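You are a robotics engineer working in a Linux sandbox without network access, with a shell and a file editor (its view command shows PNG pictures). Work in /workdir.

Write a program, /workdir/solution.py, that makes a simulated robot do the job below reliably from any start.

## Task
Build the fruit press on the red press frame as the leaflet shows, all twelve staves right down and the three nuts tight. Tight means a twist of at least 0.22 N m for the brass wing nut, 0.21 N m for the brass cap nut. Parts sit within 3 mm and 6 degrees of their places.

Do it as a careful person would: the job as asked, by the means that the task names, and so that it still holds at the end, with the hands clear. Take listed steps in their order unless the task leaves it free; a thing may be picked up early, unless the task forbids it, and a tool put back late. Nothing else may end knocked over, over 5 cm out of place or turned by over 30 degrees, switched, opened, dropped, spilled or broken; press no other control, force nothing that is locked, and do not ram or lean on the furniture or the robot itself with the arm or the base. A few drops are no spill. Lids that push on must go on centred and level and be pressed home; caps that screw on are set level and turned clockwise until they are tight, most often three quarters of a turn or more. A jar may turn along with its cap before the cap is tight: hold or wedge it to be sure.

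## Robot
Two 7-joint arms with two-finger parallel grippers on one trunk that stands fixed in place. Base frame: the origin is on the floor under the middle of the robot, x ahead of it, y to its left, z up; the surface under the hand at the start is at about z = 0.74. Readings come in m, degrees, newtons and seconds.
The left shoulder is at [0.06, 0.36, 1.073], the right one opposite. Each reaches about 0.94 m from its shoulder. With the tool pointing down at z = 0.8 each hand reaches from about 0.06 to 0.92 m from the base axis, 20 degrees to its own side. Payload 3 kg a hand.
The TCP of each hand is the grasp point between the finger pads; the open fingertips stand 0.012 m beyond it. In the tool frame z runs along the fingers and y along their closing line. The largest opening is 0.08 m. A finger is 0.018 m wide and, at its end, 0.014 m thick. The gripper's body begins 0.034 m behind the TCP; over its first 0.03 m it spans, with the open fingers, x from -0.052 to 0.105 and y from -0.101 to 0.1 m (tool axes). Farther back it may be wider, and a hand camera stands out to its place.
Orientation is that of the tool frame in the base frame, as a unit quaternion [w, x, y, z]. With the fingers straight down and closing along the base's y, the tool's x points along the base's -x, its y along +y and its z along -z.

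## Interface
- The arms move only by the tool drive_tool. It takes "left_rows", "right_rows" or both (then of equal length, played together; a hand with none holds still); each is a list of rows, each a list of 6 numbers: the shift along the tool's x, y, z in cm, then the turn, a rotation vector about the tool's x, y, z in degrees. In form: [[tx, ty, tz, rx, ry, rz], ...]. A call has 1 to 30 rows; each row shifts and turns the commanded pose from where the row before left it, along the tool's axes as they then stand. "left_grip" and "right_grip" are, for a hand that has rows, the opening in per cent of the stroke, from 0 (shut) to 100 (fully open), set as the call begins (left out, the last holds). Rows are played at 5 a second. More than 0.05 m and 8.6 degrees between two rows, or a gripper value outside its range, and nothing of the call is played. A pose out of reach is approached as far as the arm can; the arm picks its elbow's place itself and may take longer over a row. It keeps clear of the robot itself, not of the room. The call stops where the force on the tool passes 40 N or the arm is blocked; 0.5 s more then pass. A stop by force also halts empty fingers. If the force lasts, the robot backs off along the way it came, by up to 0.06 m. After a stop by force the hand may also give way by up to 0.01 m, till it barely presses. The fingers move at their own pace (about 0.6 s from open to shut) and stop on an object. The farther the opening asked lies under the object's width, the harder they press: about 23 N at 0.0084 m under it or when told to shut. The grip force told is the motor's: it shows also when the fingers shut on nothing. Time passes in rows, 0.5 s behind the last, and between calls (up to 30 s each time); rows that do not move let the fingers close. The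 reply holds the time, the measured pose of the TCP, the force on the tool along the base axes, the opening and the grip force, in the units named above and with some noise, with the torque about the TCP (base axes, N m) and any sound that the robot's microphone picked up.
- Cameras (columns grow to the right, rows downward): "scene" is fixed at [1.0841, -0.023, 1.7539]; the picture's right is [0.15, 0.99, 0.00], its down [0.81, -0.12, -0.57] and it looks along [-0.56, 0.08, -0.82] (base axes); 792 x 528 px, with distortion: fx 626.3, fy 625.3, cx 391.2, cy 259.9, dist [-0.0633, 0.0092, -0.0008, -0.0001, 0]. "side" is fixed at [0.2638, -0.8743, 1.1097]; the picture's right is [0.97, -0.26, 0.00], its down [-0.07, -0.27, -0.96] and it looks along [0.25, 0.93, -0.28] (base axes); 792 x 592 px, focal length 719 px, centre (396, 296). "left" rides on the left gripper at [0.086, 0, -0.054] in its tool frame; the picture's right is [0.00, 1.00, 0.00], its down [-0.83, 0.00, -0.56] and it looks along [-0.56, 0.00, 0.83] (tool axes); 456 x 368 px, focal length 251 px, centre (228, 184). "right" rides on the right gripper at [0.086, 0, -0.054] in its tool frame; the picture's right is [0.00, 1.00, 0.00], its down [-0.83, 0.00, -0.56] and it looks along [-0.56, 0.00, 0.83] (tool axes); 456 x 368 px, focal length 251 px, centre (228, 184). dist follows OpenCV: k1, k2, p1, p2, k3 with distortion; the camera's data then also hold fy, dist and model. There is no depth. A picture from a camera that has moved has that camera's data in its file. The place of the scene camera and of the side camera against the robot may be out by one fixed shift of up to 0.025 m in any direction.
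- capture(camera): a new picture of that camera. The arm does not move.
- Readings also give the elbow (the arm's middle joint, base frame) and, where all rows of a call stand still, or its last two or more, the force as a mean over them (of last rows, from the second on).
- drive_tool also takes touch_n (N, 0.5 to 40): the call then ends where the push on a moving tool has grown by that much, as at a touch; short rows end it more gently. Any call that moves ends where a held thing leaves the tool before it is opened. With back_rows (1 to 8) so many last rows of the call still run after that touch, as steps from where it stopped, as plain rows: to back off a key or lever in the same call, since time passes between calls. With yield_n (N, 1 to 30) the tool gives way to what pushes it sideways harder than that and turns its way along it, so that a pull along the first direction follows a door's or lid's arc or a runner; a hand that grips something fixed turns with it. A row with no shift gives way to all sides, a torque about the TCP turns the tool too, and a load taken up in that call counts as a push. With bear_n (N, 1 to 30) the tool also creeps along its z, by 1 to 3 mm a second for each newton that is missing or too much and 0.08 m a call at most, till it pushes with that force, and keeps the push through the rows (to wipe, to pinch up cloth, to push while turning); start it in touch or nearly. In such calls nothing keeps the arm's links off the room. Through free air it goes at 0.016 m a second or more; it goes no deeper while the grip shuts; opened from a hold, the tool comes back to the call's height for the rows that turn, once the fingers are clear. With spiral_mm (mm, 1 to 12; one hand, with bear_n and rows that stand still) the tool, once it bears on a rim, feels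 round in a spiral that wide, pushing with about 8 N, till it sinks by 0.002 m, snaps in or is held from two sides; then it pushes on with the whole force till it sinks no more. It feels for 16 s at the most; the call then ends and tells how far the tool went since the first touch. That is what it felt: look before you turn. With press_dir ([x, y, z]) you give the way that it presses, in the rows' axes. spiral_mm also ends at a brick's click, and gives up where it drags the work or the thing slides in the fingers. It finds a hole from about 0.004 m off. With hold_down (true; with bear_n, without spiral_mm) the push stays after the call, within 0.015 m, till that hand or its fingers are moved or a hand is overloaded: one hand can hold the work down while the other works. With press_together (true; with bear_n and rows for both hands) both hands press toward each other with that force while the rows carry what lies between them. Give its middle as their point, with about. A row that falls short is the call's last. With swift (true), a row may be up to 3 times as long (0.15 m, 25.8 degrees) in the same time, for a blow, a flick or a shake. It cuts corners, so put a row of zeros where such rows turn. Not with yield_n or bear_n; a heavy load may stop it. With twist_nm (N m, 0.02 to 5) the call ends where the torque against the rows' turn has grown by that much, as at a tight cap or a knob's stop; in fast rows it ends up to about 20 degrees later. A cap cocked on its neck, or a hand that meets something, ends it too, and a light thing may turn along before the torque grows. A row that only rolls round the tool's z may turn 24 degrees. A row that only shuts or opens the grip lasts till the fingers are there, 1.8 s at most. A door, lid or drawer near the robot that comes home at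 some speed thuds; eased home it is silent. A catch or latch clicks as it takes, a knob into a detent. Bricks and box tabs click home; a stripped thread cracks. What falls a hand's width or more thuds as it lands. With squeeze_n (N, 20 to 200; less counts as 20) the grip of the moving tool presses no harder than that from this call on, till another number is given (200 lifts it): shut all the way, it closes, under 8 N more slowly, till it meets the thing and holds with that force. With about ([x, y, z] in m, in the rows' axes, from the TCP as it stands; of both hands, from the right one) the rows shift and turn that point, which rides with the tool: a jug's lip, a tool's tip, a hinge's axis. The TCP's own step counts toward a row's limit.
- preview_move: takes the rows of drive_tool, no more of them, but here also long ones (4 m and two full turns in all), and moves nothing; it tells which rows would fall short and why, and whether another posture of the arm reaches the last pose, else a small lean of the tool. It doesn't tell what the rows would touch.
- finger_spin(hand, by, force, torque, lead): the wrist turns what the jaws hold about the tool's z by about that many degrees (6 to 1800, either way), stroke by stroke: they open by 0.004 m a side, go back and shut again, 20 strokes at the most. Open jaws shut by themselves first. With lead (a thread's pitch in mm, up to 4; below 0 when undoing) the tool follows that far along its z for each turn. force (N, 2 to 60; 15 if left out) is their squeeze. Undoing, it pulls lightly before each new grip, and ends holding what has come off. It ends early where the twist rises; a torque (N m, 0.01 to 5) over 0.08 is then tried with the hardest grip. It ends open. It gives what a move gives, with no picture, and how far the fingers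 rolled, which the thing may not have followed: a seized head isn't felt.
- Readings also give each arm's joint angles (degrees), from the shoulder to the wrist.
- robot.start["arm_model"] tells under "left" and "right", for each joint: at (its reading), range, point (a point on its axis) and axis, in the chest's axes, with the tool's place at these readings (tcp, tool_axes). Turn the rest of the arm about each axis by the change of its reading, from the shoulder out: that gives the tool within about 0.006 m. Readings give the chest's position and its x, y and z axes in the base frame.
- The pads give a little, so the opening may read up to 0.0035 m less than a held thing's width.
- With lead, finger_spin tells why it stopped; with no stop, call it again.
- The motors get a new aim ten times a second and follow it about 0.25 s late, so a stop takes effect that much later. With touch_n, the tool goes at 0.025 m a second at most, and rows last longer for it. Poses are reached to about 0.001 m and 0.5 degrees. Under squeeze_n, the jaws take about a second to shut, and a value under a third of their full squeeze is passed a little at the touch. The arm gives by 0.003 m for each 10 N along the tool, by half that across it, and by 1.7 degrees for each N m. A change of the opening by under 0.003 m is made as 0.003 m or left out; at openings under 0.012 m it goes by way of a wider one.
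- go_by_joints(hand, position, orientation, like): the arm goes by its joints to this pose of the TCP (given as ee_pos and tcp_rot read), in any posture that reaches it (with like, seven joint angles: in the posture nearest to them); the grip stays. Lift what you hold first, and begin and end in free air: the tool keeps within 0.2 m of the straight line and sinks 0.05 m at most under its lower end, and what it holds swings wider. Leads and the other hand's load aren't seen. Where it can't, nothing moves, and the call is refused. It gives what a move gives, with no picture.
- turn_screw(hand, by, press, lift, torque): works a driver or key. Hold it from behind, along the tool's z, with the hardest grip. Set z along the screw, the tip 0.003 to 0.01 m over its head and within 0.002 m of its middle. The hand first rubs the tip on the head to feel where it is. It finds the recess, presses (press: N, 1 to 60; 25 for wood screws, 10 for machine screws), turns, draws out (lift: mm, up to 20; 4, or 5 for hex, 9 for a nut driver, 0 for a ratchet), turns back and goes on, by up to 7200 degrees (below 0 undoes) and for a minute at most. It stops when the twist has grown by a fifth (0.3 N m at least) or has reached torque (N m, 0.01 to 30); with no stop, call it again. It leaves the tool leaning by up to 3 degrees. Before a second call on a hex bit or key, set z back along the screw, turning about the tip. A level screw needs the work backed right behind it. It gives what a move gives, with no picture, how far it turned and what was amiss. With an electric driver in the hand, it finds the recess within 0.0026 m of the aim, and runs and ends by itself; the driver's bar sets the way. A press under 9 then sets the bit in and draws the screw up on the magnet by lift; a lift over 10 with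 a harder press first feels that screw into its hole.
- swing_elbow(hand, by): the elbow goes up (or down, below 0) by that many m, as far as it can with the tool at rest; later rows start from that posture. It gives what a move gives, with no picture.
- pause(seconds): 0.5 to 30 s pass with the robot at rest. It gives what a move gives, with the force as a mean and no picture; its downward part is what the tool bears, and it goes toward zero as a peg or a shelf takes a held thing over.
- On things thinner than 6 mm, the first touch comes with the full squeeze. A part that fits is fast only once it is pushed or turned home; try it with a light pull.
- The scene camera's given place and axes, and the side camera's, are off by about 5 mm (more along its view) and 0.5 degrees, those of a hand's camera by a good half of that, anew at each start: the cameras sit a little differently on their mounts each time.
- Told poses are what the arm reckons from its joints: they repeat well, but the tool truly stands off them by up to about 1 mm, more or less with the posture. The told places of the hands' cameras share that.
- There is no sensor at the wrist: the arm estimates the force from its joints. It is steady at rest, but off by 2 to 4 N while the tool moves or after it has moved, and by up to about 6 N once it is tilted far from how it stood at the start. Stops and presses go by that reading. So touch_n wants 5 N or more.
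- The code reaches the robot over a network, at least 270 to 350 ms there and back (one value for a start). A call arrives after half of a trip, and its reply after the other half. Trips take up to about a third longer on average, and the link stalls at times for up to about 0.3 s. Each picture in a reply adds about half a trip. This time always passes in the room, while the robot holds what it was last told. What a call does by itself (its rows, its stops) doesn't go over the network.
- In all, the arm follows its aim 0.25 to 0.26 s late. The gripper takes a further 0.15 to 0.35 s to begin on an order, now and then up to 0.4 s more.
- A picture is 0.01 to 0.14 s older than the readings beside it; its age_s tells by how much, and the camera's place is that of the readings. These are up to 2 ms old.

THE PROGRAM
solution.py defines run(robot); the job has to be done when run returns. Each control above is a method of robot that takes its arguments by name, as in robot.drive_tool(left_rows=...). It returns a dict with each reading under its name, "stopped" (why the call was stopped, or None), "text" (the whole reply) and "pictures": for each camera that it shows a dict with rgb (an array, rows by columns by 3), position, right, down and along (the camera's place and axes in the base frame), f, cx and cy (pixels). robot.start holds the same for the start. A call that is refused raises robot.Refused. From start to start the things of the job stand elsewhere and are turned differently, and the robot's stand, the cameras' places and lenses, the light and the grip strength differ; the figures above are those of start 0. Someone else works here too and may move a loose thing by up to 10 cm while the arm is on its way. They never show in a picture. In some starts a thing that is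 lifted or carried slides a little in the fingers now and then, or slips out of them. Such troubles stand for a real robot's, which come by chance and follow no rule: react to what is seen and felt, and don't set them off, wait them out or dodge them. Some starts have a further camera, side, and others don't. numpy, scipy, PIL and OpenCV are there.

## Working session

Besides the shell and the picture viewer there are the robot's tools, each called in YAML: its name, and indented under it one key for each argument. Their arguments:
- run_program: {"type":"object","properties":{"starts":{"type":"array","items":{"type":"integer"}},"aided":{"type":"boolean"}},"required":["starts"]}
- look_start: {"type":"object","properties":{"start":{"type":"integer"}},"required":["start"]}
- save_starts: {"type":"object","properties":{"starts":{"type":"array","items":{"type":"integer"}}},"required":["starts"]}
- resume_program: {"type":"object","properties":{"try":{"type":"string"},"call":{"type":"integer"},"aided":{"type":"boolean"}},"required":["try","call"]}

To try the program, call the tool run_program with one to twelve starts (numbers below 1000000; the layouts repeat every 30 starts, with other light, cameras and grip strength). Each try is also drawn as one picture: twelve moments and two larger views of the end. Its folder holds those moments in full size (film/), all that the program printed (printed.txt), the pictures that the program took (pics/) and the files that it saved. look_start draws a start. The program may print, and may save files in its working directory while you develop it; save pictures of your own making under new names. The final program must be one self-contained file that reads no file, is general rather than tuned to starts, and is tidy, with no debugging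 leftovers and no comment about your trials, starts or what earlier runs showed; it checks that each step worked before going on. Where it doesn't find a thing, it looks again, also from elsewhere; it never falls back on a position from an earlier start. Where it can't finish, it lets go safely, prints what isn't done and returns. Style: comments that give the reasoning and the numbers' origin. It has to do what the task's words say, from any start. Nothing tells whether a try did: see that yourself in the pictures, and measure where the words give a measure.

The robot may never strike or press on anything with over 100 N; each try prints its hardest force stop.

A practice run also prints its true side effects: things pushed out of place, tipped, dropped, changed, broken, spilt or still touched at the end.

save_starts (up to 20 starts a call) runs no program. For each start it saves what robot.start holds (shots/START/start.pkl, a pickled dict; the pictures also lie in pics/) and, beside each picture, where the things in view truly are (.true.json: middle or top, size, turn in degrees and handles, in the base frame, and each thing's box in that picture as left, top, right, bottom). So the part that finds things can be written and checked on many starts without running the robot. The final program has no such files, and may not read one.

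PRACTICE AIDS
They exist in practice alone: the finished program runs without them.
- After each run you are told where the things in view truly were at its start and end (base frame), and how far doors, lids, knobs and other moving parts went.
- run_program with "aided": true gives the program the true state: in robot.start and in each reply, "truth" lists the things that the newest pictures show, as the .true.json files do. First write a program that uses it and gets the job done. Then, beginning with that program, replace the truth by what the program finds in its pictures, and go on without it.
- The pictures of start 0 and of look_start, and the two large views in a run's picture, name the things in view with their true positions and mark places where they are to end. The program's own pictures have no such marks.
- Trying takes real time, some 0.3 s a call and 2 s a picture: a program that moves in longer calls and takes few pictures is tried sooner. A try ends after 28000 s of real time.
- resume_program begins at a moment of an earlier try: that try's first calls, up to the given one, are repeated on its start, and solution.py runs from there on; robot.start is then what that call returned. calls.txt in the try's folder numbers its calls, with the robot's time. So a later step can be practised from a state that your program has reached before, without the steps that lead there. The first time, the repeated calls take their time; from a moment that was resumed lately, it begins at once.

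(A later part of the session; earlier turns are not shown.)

```bash
cd /workdir; cat src/a_geometry.py src/b_models.py
```

```text
import functools
import itertools

import cv2
import numpy as np
from scipy import ndimage
from scipy.spatial.transform import Rotation

MM = 0.001
X, Y, Z = np.eye(3)


# --------------------------------------------------------------------------
# Poses are 4 x 4 matrices; lengths are in metres and angles in degrees.
# --------------------------------------------------------------------------

def shift(x=0.0, y=0.0, z=0.0):
    pose = np.eye(4)
    pose[:3, 3] = x, y, z
    return pose


def turn(rotvec):
    pose = np.eye(4)
    pose[:3, :3] = Rotation.from_rotvec(np.asarray(rotvec, float), degrees=True).as_matrix()
    return pose


def flat(x, y, z, yaw=0.0):
    """An upright pose."""
    return shift(x, y, z) @ turn(Z * yaw)


def from_axes(x_axis, y_axis, z_axis, origin):
    u, _, v = np.linalg.svd(np.column_stack([x_axis, y_axis, z_axis]))
    pose = shift(*origin)
    pose[:3, :3] = u @ v
    return pose


def nudge(six):
    """A small pose from three shifts in mm and three turns in degrees."""
    return shift(*(np.asarray(six[:3]) * MM)) @ turn(six[3:6])


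def inv(pose):
    out = np.eye(4)
    out[:3, :3] = pose[:3, :3].T
    out[:3, 3] = -out[:3, :3] @ pose[:3, 3]
    return out


def apply(pose, points):
    return np.asarray(points, float) @ pose[:3, :3].T + pose[:3, 3]


def place_of(pose):
    return pose[:3, 3].copy()


def rotvec_of(pose):
    return Rotation.from_matrix(pose[:3, :3]).as_rotvec(degrees=True)


def yaw_of(pose):
    return float(np.degrees(np.arctan2(pose[1, 0], pose[0, 0])))


def tilt_of(pose):
    return float(np.degrees(np.arccos(np.clip(pose[2, 2], -1, 1))))


def wrap(angle, period=360.0):
    return (angle + period / 2) % period - period / 2


def norm(vector):
    return float(np.linalg.norm(vector))


def unit(vector):
    return np.asarray(vector, float) / norm(vector)


def polygon(radius, corners, start=0.0):
    angles = np.radians(start + np.arange(corners) * 360.0 / corners)
    return radius * np.column_stack([np.cos(angles), np.sin(angles)])


class Shape:
    """A part's model, built in mm: the edges that a picture shows of it, and
    the convex solids that hide edges behind them."""

    def __init__(self, step):
        self.step = step
        self.points = np.zeros((0, 3))
        self.tangents = np.zeros((0, 3))
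        self.rods = []
        self.solids = []

    def _add(self, points, tangents, at):
        self.points = np.vstack([self.points, apply(at, points * MM)])
        self.tangents = np.vstack([self.tangents, tangents @ at[:3, :3].T])

    def line(self, a, b, at=np.eye(4)):
        a, b = np.asarray(a, float), np.asarray(b, float)
        count = max(1, int(norm(b - a) / self.step + 0.37))
        share = (np.arange(count)[:, None] + 0.5) / count
        self._add(a + share * (b - a), np.tile(unit(b - a), (count, 1)), at)

    def loop(self, outline, z, at=np.eye(4)):
        for a, b in zip(outline, np.roll(outline, -1, axis=0)):
            self.line([*a, z], [*b, z], at)

    def circle(self, radius, z, at=np.eye(4)):
        ring = polygon(1.0, max(12, int(6.3 * radius / self.step + 0.37)), 5.0)
        zero = np.zeros((len(ring), 1))
        self._add(np.hstack([ring * radius, zero + z]),
                  np.hstack([-ring[:, 1:], ring[:, :1], zero]), at)

    def solid(self, outline, low, high, at=np.eye(4)):
        """A prism over a convex, anticlockwise outline, as planes n.p <= d."""
        outline = np.asarray(outline, float)
        sides = np.roll(outline, -1, axis=0) - outline
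        normals = np.column_stack([sides[:, 1], -sides[:, 0], 0 * sides[:, 0]])
        normals /= np.linalg.norm(normals, axis=1, keepdims=True)
        offsets = np.r_[np.sum(normals[:, :2] * outline, axis=1), high, -low] * MM
        normals = np.vstack([normals, Z, -Z]) @ at[:3, :3].T
        corners = np.vstack([np.column_stack([outline, np.full(len(outline), z)])
                             for z in (low, high)])
        self.solids.append((normals, offsets + normals @ at[:3, 3], apply(at, corners * MM)))

    def prism(self, outline, low, high, at=np.eye(4), edges="top side foot"):
        self.solid(outline, low, high, at)
        if "top" in edges:
            self.loop(outline, high, at)
        if "foot" in edges:
            self.loop(outline, low, at)
        if "side" in edges:
            for corner in outline:
                self.line([*corner, low], [*corner, high], at)

    def box(self, x, y, z, at=np.eye(4), edges="top side foot"):
        self.prism(rectangle(x, y), *z, at, edges)

    def rod(self, radius, low, high, at=np.eye(4), edges="top side foot"):
        """A cylinder; its outline depends on where it is seen from."""
        self.solid(polygon(radius * 0.985, 16), low, high, at)
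        if "top" in edges:
            self.circle(radius, high, at)
        if "foot" in edges:
            self.circle(radius, low, at)
        if "side" in edges:
            count = max(2, int((high - low) / self.step + 0.37))
            heights = low + (np.arange(count) + 0.5) / count * (high - low)
            self.rods.append((at, radius * MM, heights * MM))

    def edges_from(self, eye):
        """Points and directions of all edges, seen from eye (in the part's frame)."""
        points, tangents = [self.points], [self.tangents]
        for at, radius, heights in self.rods:
            ex, ey, _ = apply(inv(at), eye)
            spread = np.arccos(min(1.0, radius / max(np.hypot(ex, ey), 1e-9)))
            for angle in np.arctan2(ey, ex) + np.array([spread, -spread]):
                foot = radius * np.array([np.cos(angle), np.sin(angle), 0.0])
                points.append(apply(at, foot + heights[:, None] * Z))
                tangents.append(np.tile(at[:3, 2], (len(heights), 1)))
        return np.vstack(points), np.vstack(tangents)

    def hides(self, points, eye, grow=-0.15 * MM):
        """Which points have one of the solids between them and the eye."""
        normals, offsets, starts = self.planes()
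        rate = (eye - points) @ normals.T
        rate[np.abs(rate) < 1e-12] = 1e-12
        share = (offsets + grow - points @ normals.T) / rate
        enter = np.maximum.reduceat(np.where(rate < 0, share, 0.0), starts, axis=1)
        leave = np.minimum.reduceat(np.where(rate > 0, share, 1.0), starts, axis=1)
        return (np.minimum(leave, 1.0) > np.maximum(enter, 0.0)).any(axis=1)

    @functools.cache
    def corners(self):
        return np.vstack([corners for _, _, corners in self.solids])

    @functools.cache
    def bounds(self):
        return self.corners().min(axis=0), self.corners().max(axis=0)

    @functools.cache
    def planes(self):
        """All solids' planes in one list, and where each solid's begin in it."""
        normals, offsets, _ = zip(*self.solids)
        return np.vstack(normals), np.concatenate(offsets), np.cumsum([0, *map(len, offsets)])[:-1]


def rectangle(x, y):
    return np.array([(x[0], y[0]), (x[1], y[0]), (x[1], y[1]), (x[0], y[1])], float)


def both(half):
    return -half, half


def at_mm(x=0.0, y=0.0, z=0.0):
    return shift(x * MM, y * MM, z * MM)


# --------------------------------------------------------------------------
# The parts. Sizes (mm) are measured on the parts themselves; each part's
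# frame has its origin in the middle of its foot and z up, as it is built in.
# --------------------------------------------------------------------------

POST_Y, POST_SHOULDER, POST_TOP = 125.0, 182.0, 217.0
TRAY_FLOOR, PIN_X, PIN_TOP = 45.0, 86.0, 59.0
RACK_Y, RACK_X, RACK_PITCH, RACK_FLOOR, RACK_TOP = 215.0, -25.0, 46.0, 4.0, 23.7
CAGE_TOP, SLOT_RADIUS = 88.0, 66.0
STAVE_LENGTH = 120.0
BAR_FOOT, BAR_TOP, SQUARE_FOOT, SQUARE_TOP, SPINDLE_TOP = 42.0, 57.5, 121.0, 131.0, 143.5
COLLAR_TOP, HANDLE_TOP, CAP_TOP = 8.0, 12.0, 24.0
HUB_RADIUS, WING_TIP_X, WING_TIP_Z = 8.5, 20.8, 15.1
FINGERTIP = 12.3    # beyond the TCP


def frame_shape():
    shape = Shape(5.0)
    shape.solid(polygon(103.0, 24), 36.0, TRAY_FLOOR)
    shape.circle(104.0, 55.8)
    shape.circle(100.6, 55.8)
    shape.circle(100.6, TRAY_FLOOR)
    for k in range(24):
        shape.box((100.8, 103.0), both(13.4), (36.0, 55.8), turn(Z * 15 * k), "")
    shape.box((-135.0, -100.0), both(19.0), (36.0, 55.0), edges="")     # spout
    shape.box(both(25.0), both(146.5), (0.0, 8.5), edges="top")
    shape.box(both(125.0), both(25.0), (0.0, 8.5), edges="")
    for side in (-1, 1):
        post, pin = at_mm(y=side * POST_Y), at_mm(x=side * PIN_X)
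        shape.rod(7.85, 8.5, POST_SHOULDER, post, "top side")
        shape.rod(3.6, POST_SHOULDER, POST_TOP - 0.5, post, "")
        shape.circle(3.0, POST_TOP, post)
        shape.rod(4.0, TRAY_FLOOR, PIN_TOP - 2.6, pin, "side")
        shape.circle(2.0, PIN_TOP, pin)
    return shape


def rack_shape():
    shape = Shape(6.0)
    shape.box(both(132.0), both(25.0), (0.0, RACK_TOP), edges="top side")
    return shape


def stave_shape():
    """x is across its thickness. Both ends are chamfered by 1.8 mm."""
    shape = Shape(3.0)
    shape.box(both(5.0), both(13.0), (3.0, STAVE_LENGTH - 3.0), edges="side")
    shape.box(both(3.2), both(11.2), (0.0, STAVE_LENGTH), edges="top foot")
    return shape


def cage_shape():
    """Two twelve-sided double hoops on six straps, with the two lugs along y."""
    shape = Shape(5.0)
    spread = np.tan(np.radians(15))

    def wall(inner, outer):
        return [(inner, -inner * spread), (outer, -outer * spread),
                (outer, outer * spread), (inner, inner * spread)]

    for k, (low, high) in itertools.product(range(12), ((0.0, 14.2), (70.1, CAGE_TOP))):
        side = turn(Z * (15 + 30 * k))
        shape.solid(wall(72.0, 73.5), low, high, side)
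        shape.solid(wall(58.5, 60.0), low, high, side)
        shape.solid([(62.0, -2.4), (74.5, -5.4), (74.5, 5.4), (62.0, 2.4)], low, high - 2,
                    turn(Z * 30 * k))
        for radius, z in itertools.product((58.5, 73.5), (low, high)):
            half = radius * spread - 2.0
            shape.line((radius, -half, z), (radius, half, z), side)
    for k in range(6):
        shape.box((74.7, 77.3), both(3.9), (0.0, 84.0), turn(Z * 60 * k), "side")
    for angle in (90, -90):
        shape.box((74.0, 96.9), both(10.8), (0.0, 4.0), turn(Z * angle), "top")
        shape.circle(4.5, 4.0, turn(Z * angle) @ at_mm(x=PIN_X))
    return shape


def head_shape():
    """The bar (along x) with its spindle and pressing plate."""
    shape = Shape(4.0)
    shape.box(both(140.0), both(14.0), (BAR_FOOT, BAR_TOP))
    for side in (-1, 1):
        shape.circle(4.5, BAR_TOP, at_mm(x=side * POST_Y))
    shape.rod(55.0, 0.0, 12.6, edges="top foot")
    shape.rod(12.0, 12.6, BAR_FOOT, edges="")
    shape.rod(13.0, BAR_TOP, 65.3, edges="top side")
    shape.rod(7.0, 65.3, SQUARE_FOOT, edges="side")
    shape.step = 2.0
    shape.box(both(5.0), both(5.0), (SQUARE_FOOT, SQUARE_TOP), edges="top side")
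    shape.rod(3.6, SQUARE_TOP, SPINDLE_TOP - 0.5, edges="")
    shape.circle(3.0, SPINDLE_TOP)
    return shape


def collar_shape():
    shape = Shape(1.5)
    shape.rod(12.0, 0.0, COLLAR_TOP)
    shape.circle(4.0, COLLAR_TOP)
    return shape


def wing_nut_shape():
    """The wings stand out along x."""
    shape = Shape(1.5)
    shape.rod(HUB_RADIUS, 0.0, 13.1)
    shape.circle(4.1, 13.1)
    shape.circle(4.1, 0.0)
    wing = np.array([(8.0, 3.5), (15.2, 6.4), (WING_TIP_X, WING_TIP_Z), (18.8, 23.6),
                     (13.0, 22.7), (8.0, 14.7)])
    for angle in (0, 180):
        shape.prism(wing, -2.0, 2.0, turn(Z * angle) @ turn(X * 90), "top foot")
    return shape


def handle_shape():
    shape = Shape(2.5)
    shape.box(both(14.0), both(14.0), (0.0, HANDLE_TOP), edges="top side")
    shape.loop(rectangle(both(5.5), both(5.5)), HANDLE_TOP)
    for k in range(4):
        arm = turn(Z * 90 * k)
        shape.rod(6.2, 14.0, 56.0, arm @ at_mm(z=6.0) @ turn(Y * 90), "side")
        shape.box((56.0, 60.0), both(3.0), (3.0, 9.0), arm, "")
    return shape


def cap_nut_shape():
    """A ten-sided knob, with corners on x, over a round foot."""
    shape = Shape(1.5)
    shape.prism(polygon(13.9, 10), 15.5, CAP_TOP - 0.3, edges="top")
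    shape.rod(11.0, 0.0, 11.0, edges="side foot")
    shape.rod(12.0, 11.0, 15.5, edges="")
    return shape


def leaflet_shape():
    """The board: its foot edge lies along y, and it leans back toward x."""
    shape = Shape(8.0)
    shape.box((0.0, 3.0), both(210.0), (0.0, 305.0), turn(Y * 30), "")
    corners = [(0, -210, 0), (0, 210, 0), (0, 210, 305), (0, -210, 305)]
    for a, b in zip(corners, corners[1:] + corners[:1]):
        shape.line(a, b, turn(Y * 30))
    shape.box((0.0, 160.0), both(210.0), (0.0, 3.0), edges="")
    return shape


def finger_shape(gap):
    """Both fingers in the tool's frame. The edges are those of the black pads
    that the hand's camera sees; they tell where that camera sits."""
    shape = Shape(1.0)
    for side in (-1, 1):
        def y(depth):
            return side * (gap / MM / 2 + depth)

        shape.line((8.7, y(2), -5.45), (8.7, y(8), -5.45))
        shape.line((-8.7, y(2), -5.55), (-8.7, y(7), -5.55))
        shape.line((8.7, y(9.47), -4.5), (8.7, y(9.47), 7.5))
        shape.line((8.8, y(14.4), -4.5), (8.8, y(14.3), 7.5))
        shape.line((7.5, y(1.5), 10.55), (7.5, y(8), 10.55))
        shape.box(both(9.5), sorted((y(-1.6), y(15.2))), (-6.2, 12.3), edges="")
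        shank = [(y(8), -5.0), (y(15.5), -5.0), (y(28), -30.0), (y(28), -45.0), (y(8), -45.0)]
        shape.solid(shank[::-side], -11.5, 11.5, turn(Z * 90) @ turn(X * 90))
    return shape


def box_skin(x, y, z, step=8.0):
    """Points (m) over the faces of a box (mm)."""
    axes = [np.linspace(low, high, int(np.ceil((high - low) / step)) + 1) for low, high in (x, y, z)]
    grid = np.stack(np.meshgrid(*axes, indexing="ij"), axis=-1)
    outer = np.ones(grid.shape[:3], bool)
    outer[1:-1, 1:-1, 1:-1] = False
    return grid[outer] * MM


# The hand behind the fingers: its slim body, the lump opposite the camera, the
# camera on its stalk, and the last link with its button block.
HAND_SKIN = np.vstack([
    box_skin(both(20), both(101), (-44, -34)), box_skin(both(24), both(102), (-80, -46)),
    box_skin(both(33), both(102), (-135, -84), 12), box_skin(both(45), both(45), (-160, -100), 12),
    box_skin((-52, -24), both(20), (-96, -45)), box_skin((68, 106), both(18), (-74, -35)),
    box_skin((30, 68), both(8), (-100, -66))])


def finger_skin(gap):
    half = gap / MM / 2
    one = np.vstack([box_skin(both(9), (half, half + 14.4), (-6, FINGERTIP), 5),
                     box_skin(both(10.5), (half + 8, half + 20), (-18, -6), 6),
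                     box_skin(both(10.5), (half + 8, half + 27), (-34, -18), 8)])
    return np.vstack([one, one * (1, -1, 1)])


@functools.cache
def shape_skin(shape):
    """Points over a part, to keep it clear of the others while it is carried."""
    points = np.vstack([shape.corners(), shape.points])
    _, first = np.unique(np.round(points / (6 * MM)), axis=0, return_index=True)
    return points[first]


SHAPES = {"frame": frame_shape(), "rack": rack_shape(), "leaflet": leaflet_shape(),
          "cage": cage_shape(), "stave": stave_shape(), "head": head_shape(),
          "collar": collar_shape(), "wing nut": wing_nut_shape(), "handle": handle_shape(),
          "cap nut": cap_nut_shape()}


class Thing:
    """Something on the table: its kind, where it is thought to be, and its state."""

    def __init__(self, kind, pose, state="loose"):
        self.kind, self.pose, self.state = kind, pose, state
        self.shape = SHAPES[kind]


def clearance(points, radii, things):
    """The least distance from these balls to the things. Taken to the solids'
    face planes, it errs on the safe side near corners."""
    least = 1.0
    for thing in things:
        local = apply(inv(thing.pose), points)
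        low, high = thing.shape.bounds()
        near = np.maximum(low - local, local - high).max(axis=1) - radii < min(least, 0.04)
        if near.any():
            normals, offsets, starts = thing.shape.planes()
            gaps = np.maximum.reduceat(local[near] @ normals.T - offsets, starts, axis=1)
            least = min(least, float((gaps.min(axis=1) - radii[near]).min()))
    return min(least, 0.04)
```

```bash
cd /workdir; cat src/d_arm.py dev/ex6.py dev/sfit.py dev/build.sh
```

```text
# --------------------------------------------------------------------------
# The arms.
# --------------------------------------------------------------------------

FINGERS_DOWN = turn(Y * 180)
# The hand camera's place on the tool by the data sheet; calibration corrects it.
NOMINAL_MOUNT = from_axes(Y, (-0.8268, 0, -0.5625), (-0.5625, 0, 0.8268), (0.086, 0, -0.054))
STROKE = 0.08
STILL = [0.0] * 6


def hand_pose(position, yaw=0.0, pitch=0.0):
    """Fingers down. At yaw 0 the camera is on the robot's side of them; a
    pitch below 0 raises it until, at -34, it looks straight down."""
    return shift(*position) @ turn(Z * yaw) @ turn(Y * -pitch) @ FINGERS_DOWN


def lifted(pose, height):
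    return shift(z=height) @ pose


def between(start, end, step, degrees=8.0, extra_turns=0):
    """Poses along a straight line, start left out. The turn is split into a
    lean and a roll about the tool's z, so the roll can go the long way round."""
    change = inv(start) @ end
    axis = np.cross(Z, change[:3, 2])
    lean = unit(axis) * tilt_of(change) if norm(axis) > 1e-9 else np.zeros(3)
    roll = yaw_of(turn(-lean) @ change) + 360 * extra_turns
    travel = place_of(end) - place_of(start)
    count = max(1, int(np.ceil(max(norm(travel) / step, np.hypot(norm(lean), roll) / degrees))))
    return [shift(*(travel * share)) @ start @ turn(lean * share) @ turn(Z * roll * share)
            for share in np.arange(1, count + 1) / count]


class Arm:
    def __init__(self, robot, side):
        self.robot, self.side = robot, side
        self.sign = 1 if side == "left" else -1
        model = robot.start["arm_model"][side]
        chest = from_axes(*robot.start["chest axes"], robot.start["chest position"])
        self.zero = np.array(model["at"])
        self.limits = np.array(model["range"])
        self.pivots = apply(chest, model["point"])
        self.axes = np.array(model["axis"]) @ chest[:3, :3].T
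        self.axes /= np.linalg.norm(self.axes, axis=1, keepdims=True)
        self.zero_pose = chest @ from_axes(*model["tool_axes"], model["tcp"])
        self.mount = NOMINAL_MOUNT
        self.load = None            # the Thing in the fingers
        self.hold = np.eye(4)       # its pose in the tool's frame
        self.read(robot.start)

    def read(self, reply):
        w, x, y, z = reply[self.side + "_tcp_rot"]
        self.pose = shift(*reply[self.side + "_ee_pos"])
        self.pose[:3, :3] = Rotation.from_quat([x, y, z, w]).as_matrix()
        self.joints = np.array(reply[self.side + "_joint angles"])
        self.gap = reply[self.side + "_finger_gap"]
        self.force = np.array(reply[self.side + "_force"])
        self.torque = np.array(reply[self.side + "_ft_torque"])
        self.stopped = reply["stopped"]
        self.reply = reply

    # ---- kinematics, to foresee reach, joint ends and the links' whereabouts

    def forward(self, joints):
        """The tool's pose and each joint's point and axis."""
        turns = Rotation.from_rotvec(self.axes * (joints - self.zero)[:, None], degrees=True)
        rotation, origin = np.eye(3), np.zeros(3)
        pivots, axes = np.zeros((7, 3)), np.zeros((7, 3))
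        for k, matrix in enumerate(turns.as_matrix()):
            pivots[k], axes[k] = rotation @ self.pivots[k] + origin, rotation @ self.axes[k]
            rotation = rotation @ matrix
            origin = pivots[k] - rotation @ self.pivots[k]
        moved = shift(*origin)
        moved[:3, :3] = rotation
        return moved @ self.zero_pose, pivots, axes

    def solve(self, goal, joints, rounds=6, tidy=0.0):
        """Joint angles near the given ones that reach goal, or None. With
        tidy the elbow is also drawn toward the upright plane of the arm."""
        for _ in range(rounds):
            pose, pivots, axes = self.forward(joints)
            error = np.r_[place_of(goal) - place_of(pose), 0.3 * np.radians(rotvec_of(goal @ inv(pose)))]
            if norm(error) < 0.0005 and not tidy:
                break
            jacobian = np.vstack([np.cross(axes, place_of(pose) - pivots).T, 0.3 * axes.T])
            inverse = jacobian.T @ np.linalg.inv(jacobian @ jacobian.T + 1e-4 * np.eye(6))
            wish = -tidy * joints * (np.arange(7) == 2)
            step = np.degrees(inverse @ error) + wish - inverse @ jacobian @ wish
            joints = joints + step * min(1.0, 25.0 / max(np.abs(step).max(), 1e-9))
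        return joints if norm(error) < 0.002 else None

    def slack(self, joints):
        """Degrees to the nearest joint end. An all but straight elbow counts as one."""
        if joints is None:
            return -1.0
        return float(min((joints - self.limits[:, 0]).min(), (self.limits[:, 1] - joints).min() + 2,
                         joints[3] - 36.0))

    def natural(self, pose):
        """The elbow-up joint angles for a pose, the wrist's roll nearest its
        middle; None if there are none with 6 degrees to spare."""
        out = place_of(pose) - self.pivots[0]
        guess = np.array([-self.sign * np.degrees(np.arctan2(out[1], out[0])), 15, 0, 120, 0, 50, 0.0])
        start = self.forward(guess)[0]
        for waypoint in between(start, pose, 0.15, 30.0):
            guess = self.solve(waypoint, guess, 8, 0.5)
            if guess is None:
                return None
        middle = self.limits[6].mean()
        guess[6] = middle + wrap(guess[6] - middle)
        return guess if self.slack(guess) > 6.0 else None

    def balls(self, pose, joints, gap, hold=None, shape=None):
        """Hand, fingers, wrist, forearm and load as points with radii."""
        _, pivots, _ = self.forward(joints)
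        wrist, elbow = pivots[5], pivots[3]
        links = np.array([apply(pose, Z * -0.2), wrist, wrist + 0.3 * (elbow - wrist),
                          wrist + 0.6 * (elbow - wrist), elbow])
        skin = [HAND_SKIN, finger_skin(gap)]
        if shape is not None:
            skin.append(apply(hold, shape_skin(shape)))
        skin = apply(pose, np.vstack(skin))
        return np.vstack([skin, links]), np.r_[np.zeros(len(skin)), 0.055, 0.075, 0.08, 0.07, 0.08]

    # ---- motion

    def drive(self, rows, opening=None, **options):
        """Plays rows, 30 to a call; tells whether they ran to their end."""
        if opening is not None:
            options[self.side + "_grip"] = float(np.clip(100 * opening / STROKE, 0, 100))
        for first in range(0, len(rows), 30):
            part = [[float(value) for value in row] for row in rows[first:first + 30]]
            self.read(self.robot.drive_tool(**{self.side + "_rows": part}, **options))
            if self.stopped:
                return False
        return True

    def follow(self, poses, opening=None, rest=2, **options):
        """Moves through poses, then rests: the arm is 0.25 s behind its aim."""
        steps = [inv(a) @ b for a, b in zip([self.pose] + poses, poses)]
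        rows = [[*(place_of(step) * 100), *rotvec_of(step)] for step in steps]
        return self.drive(rows + [STILL] * rest, opening, **options)

    def slide(self, vector, step=0.01, opening=None, rest=2, **options):
        """Shifts the commanded pose by a vector of the base frame."""
        count = max(1, int(np.ceil(norm(vector) / step)))
        row = [*(self.pose[:3, :3].T @ vector * 100 / count), 0, 0, 0]
        return self.drive([row] * count + [STILL] * rest, opening, **options)

    def set_grip(self, opening, **options):
        """The fingers need up to 0.75 s to start and 0.6 s to travel."""
        self.drive([STILL] * 5, opening, **options)

    def look(self):
        picture = self.robot.capture(camera=self.side)["pictures"][self.side]
        return View(picture, self)
def run(robot):
    import pickle
    arms={s:Arm(robot,s) for s in('left','right')};out=[]
    st=[t['centre'] for t in robot.start['truth'] if t['name']=='beech stave'];c=np.mean(st,0)+[.025,0,0];c[2]=.76
    def go(a,p): a.follow(between(a.pose,p,.045))
    def look(a,target,d,yaw,pitch):
        p=hand_pose((0,0,0),yaw,pitch);p=shift(*(np.array(target)-apply(p@NOMINAL_MOUNT,Z*d)))@p
        assert p[2,3]>1.04,p
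        if a.natural(p) is None: print('no reach',a.side,target,yaw,pitch);return
        go(a,p);pic=robot.capture(camera=a.side)['pictures'][a.side];out.append((a.side,a.pose.copy(),a.gap,pic))
    for s,o in (('left','right'),('right','left')):
        a,b=arms[s],arms[o];g=a.sign
        go(b,hand_pose((.4,-g*.52,1.15)))
        look(a,(.5,g*.1,.74),.52,0,-25)
        look(a,c+[0,g*.40,0],.45,0,-25)
        look(a,c+[-.05,0,0],.42,0,-25)
        look(a,c,.42,-g*45,0)
        look(a,c,.42,-g*100,-10)
        go(a,hand_pose(place_of(a.pose),0))
    pickle.dump((c,out,robot.start['truth']),open('views.pkl','wb'))
"""dev: fit shape parameters + poses + hand-eye to pictures"""
import sys; sys.path.insert(0,'/workdir/src')
from a_geometry import *
import geo,glob
from ortho import row,col,A,B
class V:
    def __init__(s,f,gap=0.08):
        p=geo.load(f);s.name=f.split('/')[-1][:5];s.hand='left' if 'left' in f else 'right';s.gap=gap
        s.T=from_axes(p['right'],p['down'],p['along'],p['position']);s.rgb=p['rgb'];s.img=cv2.GaussianBlur(p['rgb'].astype('f4'),(0,0),0.6)
def pix(P): return P[...,:2]/P[...,2:]*251.1+[227.5,183.5]
def search(img,uv,n,W,thr=3.0):
    s=np.arange(-W-1,W+1.01,0.5);t=np.stack([-n[:,1],n[:,0]],1);prof=0
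    for k in (-1,0,1):
        q=(uv[:,None]+s[None,:,None]*n[:,None]+k*t[:,None]).astype('f4')
        prof=prof+cv2.remap(img,q[...,0],q[...,1],cv2.INTER_CUBIC,borderMode=cv2.BORDER_REPLICATE)/3
    g=np.linalg.norm(prof[:,2:]-prof[:,:-2],axis=2);s=s[1:-1]
    a,b,c=g[:,:-2],g[:,1:-1],g[:,2:];pk=(b>=a)&(b>c)&(b>thr)
    d=s[1:-1]+0.25*(a-c)/np.minimum(a-2*b+c,-1e-6)*pk
    sc=np.where(pk,np.sqrt(b)*np.exp(-0.5*(d/(W*0.6))**2),0);j=sc.argmax(1);i=np.arange(len(uv))
    return d[i,j],np.where(sc[i,j]>0,b[i,j],0)
def fingermask(uv,gap=.08):
    return (uv[:,1]>240)&(np.abs(uv[:,0]-227.5)>gap*750)
def fit(scene,x0,sig,radii=(5,3,2,2,1.5),mask=True,verbose=True):
    """scene(x)->list of (view,[(shape,T_cam_obj,measure)])"""
    keys=[k for k in x0 if sig.get(k,0)>0];x=dict(x0)
    for W in radii:
        S=scene(x);data=[]
        for vi,(v,items) in enumerate(S):
            for k,(sh,T,meas) in enumerate(items):
                if not meas: continue
                P,D=sh.edges_from(inv(T)[:3,3]);Pc=apply(T,P);ok=Pc[:,2]>0.02;uv=pix(Pc)
                ok&=(uv[:,0]>4)&(uv[:,0]<451)&(uv[:,1]>4)&(uv[:,1]<363)
                if mask and meas!='finger': ok&=~fingermask(uv,v.gap)
                idx=np.flatnonzero(ok)
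                for sh2,T2,_ in items:
                    if len(idx): idx=idx[~sh2.hides(apply(inv(T2),Pc[idx]),inv(T2)[:3,3])]
                if not len(idx): continue
                t=pix(apply(T,P[idx]+D[idx]*1e-4))-uv[idx];t/=np.linalg.norm(t,axis=1,keepdims=True)+1e-12;n=np.c_[t[:,1],-t[:,0]]
                d,g=search(v.img,uv[idx],n,W);data.append((vi,k,idx,n,np.sum(uv[idx]*n,1)+d,np.minimum(g/15,1)))
        def res(x):
            S=scene(x);out=[]
            for vi,k,idx,n,tg,w in data:
                sh,T,_=S[vi][1][k];P,_=sh.edges_from(inv(T)[:3,3]);out.append(np.sum(pix(apply(T,P[idx]))*n,1)-tg)
            return np.concatenate(out)
        w0=np.concatenate([d[5] for d in data]);r=res(x)
        J=np.stack([(res({**x,k:x[k]+1e-4})-r)/1e-4 for k in keys],1);dx=np.zeros(len(keys));pr=np.array([1/sig[k]**2 for k in keys]);off=np.array([x[k]-x0[k] for k in keys])
        for it in range(8):
            e=r+J@dx;w=w0/(1+(e/(0.25*W))**2)/0.5**2;H=(J*w[:,None]).T@J+np.diag(pr)
            dx=-np.linalg.solve(H,(J*w[:,None]).T@r+pr*off)
        for k,d in zip(keys,dx): x[k]+=d
    e=r+J@dx;sd=dict(zip(keys,np.sqrt(np.diag(np.linalg.inv(H)))))
    if verbose: print('n',len(e),'inl',(np.abs(e[w0>0.3])<0.7).mean().round(2),'mad',np.median(np.abs(e[w0>0.3])).round(2));print({k:(round(float(x[k]),2),round(float(sd[k]),2)) for k in keys if not k.startswith('_')})
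    return x
def draw(S,box=None,scale=3,centre=None,size=(120,120),gamma=1.0):
    ims=[]
    for v,items in S:
        c=pix(apply(items[0][1],np.array(centre)*MM)) if centre is not None else np.array(box,float)
        o=np.round(c-np.array(size)/2)
        im=cv2.warpAffine(v.rgb[...,::-1].copy(),np.array([[scale,0,-o[0]*scale],[0,scale,-o[1]*scale]],float),(int(size[0]*scale),int(size[1]*scale)),flags=cv2.INTER_CUBIC)
        im=(255*(im/255.)**gamma).astype('u1')
        for sh,T,meas in items:
            if not meas: continue
            P,D=sh.edges_from(inv(T)[:3,3]);Pc=apply(T,P);ok=Pc[:,2]>.02
            for sh2,T2,_ in items: ok&=~sh2.hides(apply(inv(T2),Pc),inv(T2)[:3,3])
            for q in (pix(Pc[ok])-o)*scale:
                if np.abs(q).max()<5000: cv2.circle(im,tuple(int(a) for a in np.round(q*8)),9,(0,255,0),-1,cv2.LINE_AA,3)
        cv2.putText(im,v.name,(2,14),0,.5,(0,255,255),1);ims.append(im)
    return ims
def grid(ims,n): return col([row(ims[k:k+n]) for k in range(0,len(ims),n)])
def he(x,h): return nudge([x[f'{h[0]}{i}'] for i in range(6)])
def cam(x,v):
    T=v.T@he(x,v.hand)
    if '_'+v.name+'0' in x: T=shift(*[x['_'+v.name+str(i)]*MM for i in range(3)])@T
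    return T
HE0={**{f'l{i}':a for i,a in enumerate([1.25,-2.7,-1.5,-.31,-.28,-.125])},**{f'r{i}':a for i,a in enumerate([-.9,.55,-7,.18,.26,.237])}}
cd /workdir; cat src/[a-z]_*.py "$@" > solution.py
```

View /workdir/start0/pics/000_scene.png

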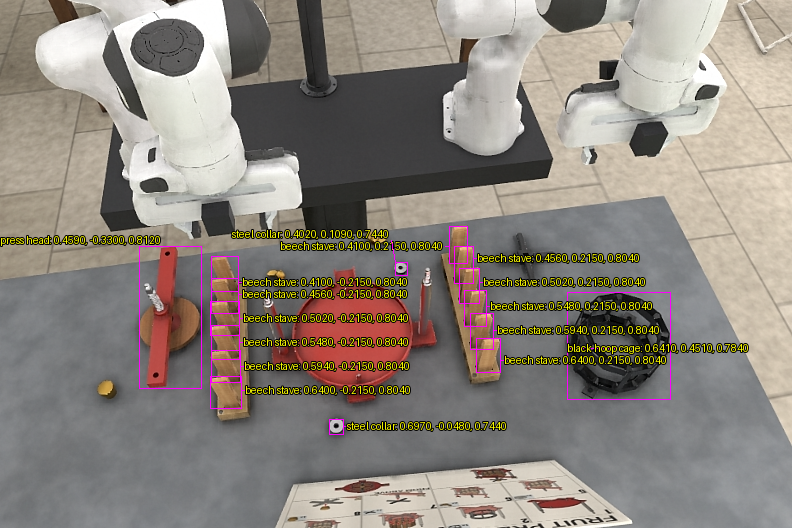

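run_program:
  starts: [0,2,10,16,25,5]
  aided: true

```text
start 0: the program ran to its end; ended at 49 s after 24 calls; force stops 0; side effects: none; picture: runs/008_start0/film.png
truly, at the start (base frame, m): black hoop cage middle [0.641, 0.451, 0.784], turned 46.0 degrees; beech stave middle [0.41, 0.215, 0.804], turned -90.0 degrees; beech stave middle [0.456, 0.215, 0.804], turned -90.0 degrees; beech stave middle [0.502, 0.215, 0.804], turned -90.0 degrees; beech stave middle [0.548, 0.215, 0.804], turned -90.0 degrees; beech stave middle [0.594, 0.215, 0.804], turned -90.0 degrees; beech stave middle [0.64, 0.215, 0.804], turned -90.0 degrees; beech stave middle [0.41, -0.215, 0.804], turned -90.0 degrees; beech stave middle [0.456, -0.215, 0.804], turned -90.0 degrees; beech stave middle [0.502, -0.215, 0.804], turned -90.0 degrees; beech stave middle [0.548, -0.215, 0.804], turned -90.0 degrees; beech stave middle [0.594, -0.215, 0.804], turned -90.0 degrees; beech stave middle [0.64, -0.215, 0.804], turned -90.0 degrees; press head middle [0.459, -0.33, 0.812], turned -2.0 degrees; steel collar middle [0.402, 0.109, 0.744], turned -15.0 degrees; steel collar middle [0.697, -0.048, 0.744], turned 172.0 degrees
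truly, at the end (base frame, m): black hoop cage middle [0.641, 0.451, 0.784], turned 46.0 degrees; beech stave middle [0.41, 0.215, 0.804], turned -90.0 degrees; beech stave middle [0.456, 0.215, 0.804], turned -90.0 degrees; beech stave middle [0.502, 0.215, 0.804], turned -90.0 degrees; beech stave middle [0.548, 0.215, 0.804], turned -90.0 degrees; beech stave middle [0.594, 0.215, 0.804], turned -90.0 degrees; beech stave middle [0.64, 0.215, 0.804], turned -90.0 degrees; beech stave middle [0.41, -0.215, 0.804], turned -90.0 degrees; beech stave middle [0.456, -0.215, 0.804], turned -90.0 degrees; beech stave middle [0.502, -0.215, 0.804], turned -90.0 degrees; beech stave middle [0.548, -0.215, 0.804], turned -90.0 degrees; beech stave middle [0.594, -0.215, 0.804], turned -90.0 degrees; beech stave middle [0.64, -0.215, 0.804], turned -90.0 degrees; press head middle [0.459, -0.33, 0.812], turned -2.0 degrees; steel collar middle [0.402, 0.109, 0.744], turned -15.0 degrees; steel collar middle [0.697, -0.048, 0.744], turned 172.0 degrees

start 2: the program ran to its end; ended at 47 s after 24 calls; force stops 0; side effects: none; picture: runs/008_start2/film.png
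truly, at the start (base frame, m): black hoop cage middle [0.586, 0.357, 0.784], turned -11.0 degrees; beech stave middle [0.36, 0.165, 0.804], turned -90.0 degrees; beech stave middle [0.406, 0.165, 0.804], turned -90.0 degrees; beech stave middle [0.452, 0.165, 0.804], turned -90.0 degrees; beech stave middle [0.498, 0.165, 0.804], turned -90.0 degrees; beech stave middle [0.544, 0.165, 0.804], turned -90.0 degrees; beech stave middle [0.59, 0.165, 0.804], turned -90.0 degrees; beech stave middle [0.36, -0.265, 0.804], turned -90.0 degrees; beech stave middle [0.406, -0.265, 0.804], turned -90.0 degrees; beech stave middle [0.452, -0.265, 0.804], turned -90.0 degrees; beech stave middle [0.498, -0.265, 0.804], turned -90.0 degrees; beech stave middle [0.544, -0.265, 0.804], turned -90.0 degrees; beech stave middle [0.59, -0.265, 0.804], turned -90.0 degrees; press head middle [0.607, -0.501, 0.812], turned -86.0 degrees; steel collar middle [0.572, 0.109, 0.744], turned -179.0 degrees; steel collar middle [0.439, -0.185, 0.744], turned -82.0 degrees
truly, at the end (base frame, m): black hoop cage middle [0.586, 0.357, 0.784], turned -11.0 degrees; beech stave middle [0.36, 0.165, 0.804], turned -90.0 degrees; beech stave middle [0.406, 0.165, 0.804], turned -90.0 degrees; beech stave middle [0.452, 0.165, 0.804], turned -90.0 degrees; beech stave middle [0.498, 0.165, 0.804], turned -90.0 degrees; beech stave middle [0.544, 0.165, 0.804], turned -90.0 degrees; beech stave middle [0.59, 0.165, 0.804], turned -90.0 degrees; beech stave middle [0.36, -0.265, 0.804], turned -90.0 degrees; beech stave middle [0.406, -0.265, 0.804], turned -90.0 degrees; beech stave middle [0.452, -0.265, 0.804], turned -90.0 degrees; beech stave middle [0.498, -0.265, 0.804], turned -90.0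 degrees; beech stave middle [0.544, -0.265, 0.804], turned -90.0 degrees; beech stave middle [0.59, -0.265, 0.804], turned -90.0 degrees; press head middle [0.607, -0.501, 0.812], turned -86.0 degrees; steel collar middle [0.572, 0.109, 0.744], turned -179.0 degrees; steel collar middle [0.439, -0.185, 0.744], turned -82.0 degrees

start 10: the program ran to its end; ended at 48 s after 24 calls; force stops 0; side effects: none; picture: runs/008_start10/film.png
truly, at the start (base frame, m): black hoop cage middle [0.544, 0.38, 0.784], turned 71.0 degrees; beech stave middle [0.36, 0.215, 0.804], turned -90.0 degrees; beech stave middle [0.406, 0.215, 0.804], turned -90.0 degrees; beech stave middle [0.452, 0.215, 0.804], turned -90.0 degrees; beech stave middle [0.498, 0.215, 0.804], turned -90.0 degrees; beech stave middle [0.544, 0.215, 0.804], turned -90.0 degrees; beech stave middle [0.59, 0.215, 0.804], turned -90.0 degrees; beech stave middle [0.36, -0.215, 0.804], turned -90.0 degrees; beech stave middle [0.406, -0.215, 0.804], turned -90.0 degrees; beech stave middle [0.452, -0.215, 0.804], turned -90.0 degrees; beech stave middle [0.498, -0.215, 0.804], turned -90.0 degrees; beech stave middle [0.544, -0.215, 0.804], turned -90.0 degrees; beech stave middle [0.59, -0.215, 0.804], turned -90.0 degrees; press head middle [0.409, -0.314, 0.812], turned -3.0 degrees; steel collar middle [0.352, 0.077, 0.744], turned 64.0 degrees; steel collar middle [0.29, 0.236, 0.744], turned -179.0 degrees
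truly, at the end (base frame, m): black hoop cage middle [0.544, 0.38, 0.784], turned 71.0 degrees; beech stave middle [0.36, 0.215, 0.804], turned -90.0 degrees; beech stave middle [0.406, 0.215, 0.804], turned -90.0 degrees; beech stave middle [0.452, 0.215, 0.804], turned -90.0 degrees; beech stave middle [0.498, 0.215, 0.804], turned -90.0 degrees; beech stave middle [0.544, 0.215, 0.804], turned -90.0 degrees; beech stave middle [0.59, 0.215, 0.804], turned -90.0 degrees; beech stave middle [0.36, -0.215, 0.804], turned -90.0 degrees; beech stave middle [0.406, -0.215, 0.804], turned -90.0 degrees; beech stave middle [0.452, -0.215, 0.804], turned -90.0 degrees; beech stave middle [0.498, -0.215, 0.804], turned -90.0 degrees; beech stave middle [0.544, -0.215, 0.804], turned -90.0 degrees; beech stave middle [0.59, -0.215, 0.804], turned -90.0 degrees; press head middle [0.409, -0.314, 0.812], turned -3.0 degrees; steel collar middle [0.352, 0.077, 0.744], turned 64.0 degrees; steel collar middle [0.29, 0.236, 0.744], turned -179.0 degrees

start 16: the program ran to its end; ended at 47 s after 24 calls; force stops 0; side effects: none; picture: runs/008_start16/film.png
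truly, at the start (base frame, m): black hoop cage middle [0.675, 0.475, 0.784], turned 21.0 degrees; beech stave middle [0.36, 0.265, 0.804], turned -90.0 degrees; beech stave middle [0.406, 0.265, 0.804], turned -90.0 degrees; beech stave middle [0.452, 0.265, 0.804], turned -90.0 degrees; beech stave middle [0.498, 0.265, 0.804], turned -90.0 degrees; beech stave middle [0.544, 0.265, 0.804], turned -90.0 degrees; beech stave middle [0.59, 0.265, 0.804], turned -90.0 degrees; beech stave middle [0.36, -0.165, 0.804], turned -90.0 degrees; beech stave middle [0.406, -0.165, 0.804], turned -90.0 degrees; beech stave middle [0.452, -0.165, 0.804], turned -90.0 degrees; beech stave middle [0.498, -0.165, 0.804], turned -90.0 degrees; beech stave middle [0.544, -0.165, 0.804], turned -90.0 degrees; beech stave middle [0.59, -0.165, 0.804], turned -90.0 degrees; press head middle [0.489, -0.271, 0.812], turned -6.0 degrees; steel collar middle [0.338, 0.071, 0.744], turned 68.0 degrees; steel collar middle [0.65, -0.063, 0.744], turned 139.0 degrees
truly, at the end (base frame, m): black hoop cage middle [0.675, 0.475, 0.784], turned 21.0 degrees; beech stave middle [0.36, 0.265, 0.804], turned -90.0 degrees; beech stave middle [0.406, 0.265, 0.804], turned -90.0 degrees; beech stave middle [0.452, 0.265, 0.804], turned -90.0 degrees; beech stave middle [0.498, 0.265, 0.804], turned -90.0 degrees; beech stave middle [0.544, 0.265, 0.804], turned -90.0 degrees; beech stave middle [0.59, 0.265, 0.804], turned -90.0 degrees; beech stave middle [0.36, -0.165, 0.804], turned -90.0 degrees; beech stave middle [0.406, -0.165, 0.804], turned -90.0 degrees; beech stave middle [0.452, -0.165, 0.804], turned -90.0 degrees; beech stave middle [0.498, -0.165, 0.804], turned -90.0 degrees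; beech stave middle [0.544, -0.165, 0.804], turned -90.0 degrees; beech stave middle [0.59, -0.165, 0.804], turned -90.0 degrees; press head middle [0.489, -0.271, 0.812], turned -6.0 degrees; steel collar middle [0.338, 0.071, 0.744], turned 68.0 degrees; steel collar middle [0.65, -0.063, 0.744], turned 139.0 degrees

start 25: the program ran to its end; ended at 48 s after 24 calls; force stops 0; side effects: none; picture: runs/008_start25/film.png
truly, at the start (base frame, m): black hoop cage middle [0.666, 0.435, 0.784], turned -176.0 degrees; beech stave middle [0.46, 0.215, 0.804], turned -90.0 degrees; beech stave middle [0.506, 0.215, 0.804], turned -90.0 degrees; beech stave middle [0.552, 0.215, 0.804], turned -90.0 degrees; beech stave middle [0.598, 0.215, 0.804], turned -90.0 degrees; beech stave middle [0.644, 0.215, 0.804], turned -90.0 degrees; beech stave middle [0.69, 0.215, 0.804], turned -90.0 degrees; beech stave middle [0.46, -0.215, 0.804], turned -90.0 degrees; beech stave middle [0.506, -0.215, 0.804], turned -90.0 degrees; beech stave middle [0.552, -0.215, 0.804], turned -90.0 degrees; beech stave middle [0.598, -0.215, 0.804], turned -90.0 degrees; beech stave middle [0.644, -0.215, 0.804], turned -90.0 degrees; beech stave middle [0.69, -0.215, 0.804], turned -90.0 degrees; press head middle [0.577, -0.321, 0.812], turned -2.0 degrees; steel collar middle [0.364, -0.13, 0.744], turned 29.0 degrees; steel collar middle [0.702, 0.117, 0.744], turned 40.0 degrees
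truly, at the end (base frame, m): black hoop cage middle [0.666, 0.435, 0.784], turned -176.0 degrees; beech stave middle [0.46, 0.215, 0.804], turned -90.0 degrees; beech stave middle [0.506, 0.215, 0.804], turned -90.0 degrees; beech stave middle [0.552, 0.215, 0.804], turned -90.0 degrees; beech stave middle [0.598, 0.215, 0.804], turned -90.0 degrees; beech stave middle [0.644, 0.215, 0.804], turned -90.0 degrees; beech stave middle [0.69, 0.215, 0.804], turned -90.0 degrees; beech stave middle [0.46, -0.215, 0.804], turned -90.0 degrees; beech stave middle [0.506, -0.215, 0.804], turned -90.0 degrees; beech stave middle [0.552, -0.215, 0.804], turned -90.0 degrees; beech stave middle [0.598, -0.215, 0.804], turned -90.0 degrees; beech stave middle [0.644, -0.215, 0.804], turned -90.0 degrees; beech stave middle [0.69, -0.215, 0.804], turned -90.0 degrees; press head middle [0.577, -0.321, 0.812], turned -2.0 degrees; steel collar middle [0.364, -0.13, 0.744], turned 29.0 degrees; steel collar middle [0.702, 0.117, 0.744], turned 40.0 degrees

start 5: the program ran to its end; ended at 47 s after 24 calls; force stops 0; side effects: none; picture: runs/008_start5/film.png
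truly, at the start (base frame, m): black hoop cage middle [0.725, 0.327, 0.784], turned 40.0 degrees; beech stave middle [0.41, 0.165, 0.804], turned -90.0 degrees; beech stave middle [0.456, 0.165, 0.804], turned -90.0 degrees; beech stave middle [0.502, 0.165, 0.804], turned -90.0 degrees; beech stave middle [0.548, 0.165, 0.804], turned -90.0 degrees; beech stave middle [0.594, 0.165, 0.804], turned -90.0 degrees; beech stave middle [0.64, 0.165, 0.804], turned -90.0 degrees; beech stave middle [0.41, -0.265, 0.804], turned -90.0 degrees; beech stave middle [0.456, -0.265, 0.804], turned -90.0 degrees; beech stave middle [0.502, -0.265, 0.804], turned -90.0 degrees; beech stave middle [0.548, -0.265, 0.804], turned -90.0 degrees; beech stave middle [0.594, -0.265, 0.804], turned -90.0 degrees; beech stave middle [0.64, -0.265, 0.804], turned -90.0 degrees; press head middle [0.665, -0.459, 0.812], turned 82.0 degrees; steel collar middle [0.434, 0.099, 0.744], turned -22.0 degrees; steel collar middle [0.394, -0.193, 0.744], turned -78.0 degrees
truly, at the end (base frame, m): black hoop cage middle [0.725, 0.327, 0.784], turned 40.0 degrees; beech stave middle [0.41, 0.165, 0.804], turned -90.0 degrees; beech stave middle [0.456, 0.165, 0.804], turned -90.0 degrees; beech stave middle [0.502, 0.165, 0.804], turned -90.0 degrees; beech stave middle [0.548, 0.165, 0.804], turned -90.0 degrees; beech stave middle [0.594, 0.165, 0.804], turned -90.0 degrees; beech stave middle [0.64, 0.165, 0.804], turned -90.0 degrees; beech stave middle [0.41, -0.265, 0.804], turned -90.0 degrees; beech stave middle [0.456, -0.265, 0.804], turned -90.0 degrees; beech stave middle [0.502, -0.265, 0.804], turned -90.0 degrees; beech stave middle [0.548, -0.265, 0.804], turned -90.0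 degrees; beech stave middle [0.594, -0.265, 0.804], turned -90.0 degrees; beech stave middle [0.64, -0.265, 0.804], turned -90.0 degrees; press head middle [0.665, -0.459, 0.812], turned 82.0 degrees; steel collar middle [0.434, 0.099, 0.744], turned -22.0 degrees; steel collar middle [0.394, -0.193, 0.744], turned -78.0 degrees
```

```bash
cd /workdir; cat dev/sheet.py; ls runs/008_start0/pics | head -40; python3 dev/sheet.py v/s.png 4 1 0 $(ls runs/008_start10/pics/*.png | grep -v 000_ )
```

```text
import sys,cv2,numpy as np,os
def sheet(files,out,cols=3,scale=1.0,flip=False):
    ims=[]
    for f in files:
        im=cv2.imread(f)
        if flip: im=im[::-1,::-1].copy()
        im=cv2.resize(im,None,fx=scale,fy=scale,interpolation=cv2.INTER_CUBIC if scale>1 else cv2.INTER_AREA)
        cv2.putText(im,os.path.basename(f)[:-4],(4,16),0,0.55,(0,255,255),2); ims.append(im)
    h=max(i.shape[0] for i in ims);w=max(i.shape[1] for i in ims)
    ims=[cv2.copyMakeBorder(i,0,h-i.shape[0],0,w-i.shape[1],0) for i in ims]
    while len(ims)%cols: ims.append(ims[0]*0)
    cv2.imwrite(out,np.vstack([np.hstack(ims[k:k+cols]) for k in range(0,len(ims),cols)]))
if __name__=='__main__':
    sheet(sys.argv[5:],sys.argv[1],int(sys.argv[2]),float(sys.argv[3]),sys.argv[4]=='1')
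000_left.json
000_left.png
000_right.json
000_right.png
000_scene.json
000_scene.png
000_side.json
000_side.png
004_left.json
004_left.png
006_left.json
006_left.png
009_left.json
009_left.png
011_left.json
011_left.png
014_left.json
014_left.png
019_right.json
019_right.png
022_right.json
022_right.png
024_right.json
024_right.png
027_right.json
027_right.png
029_right.json
029_right.png
```

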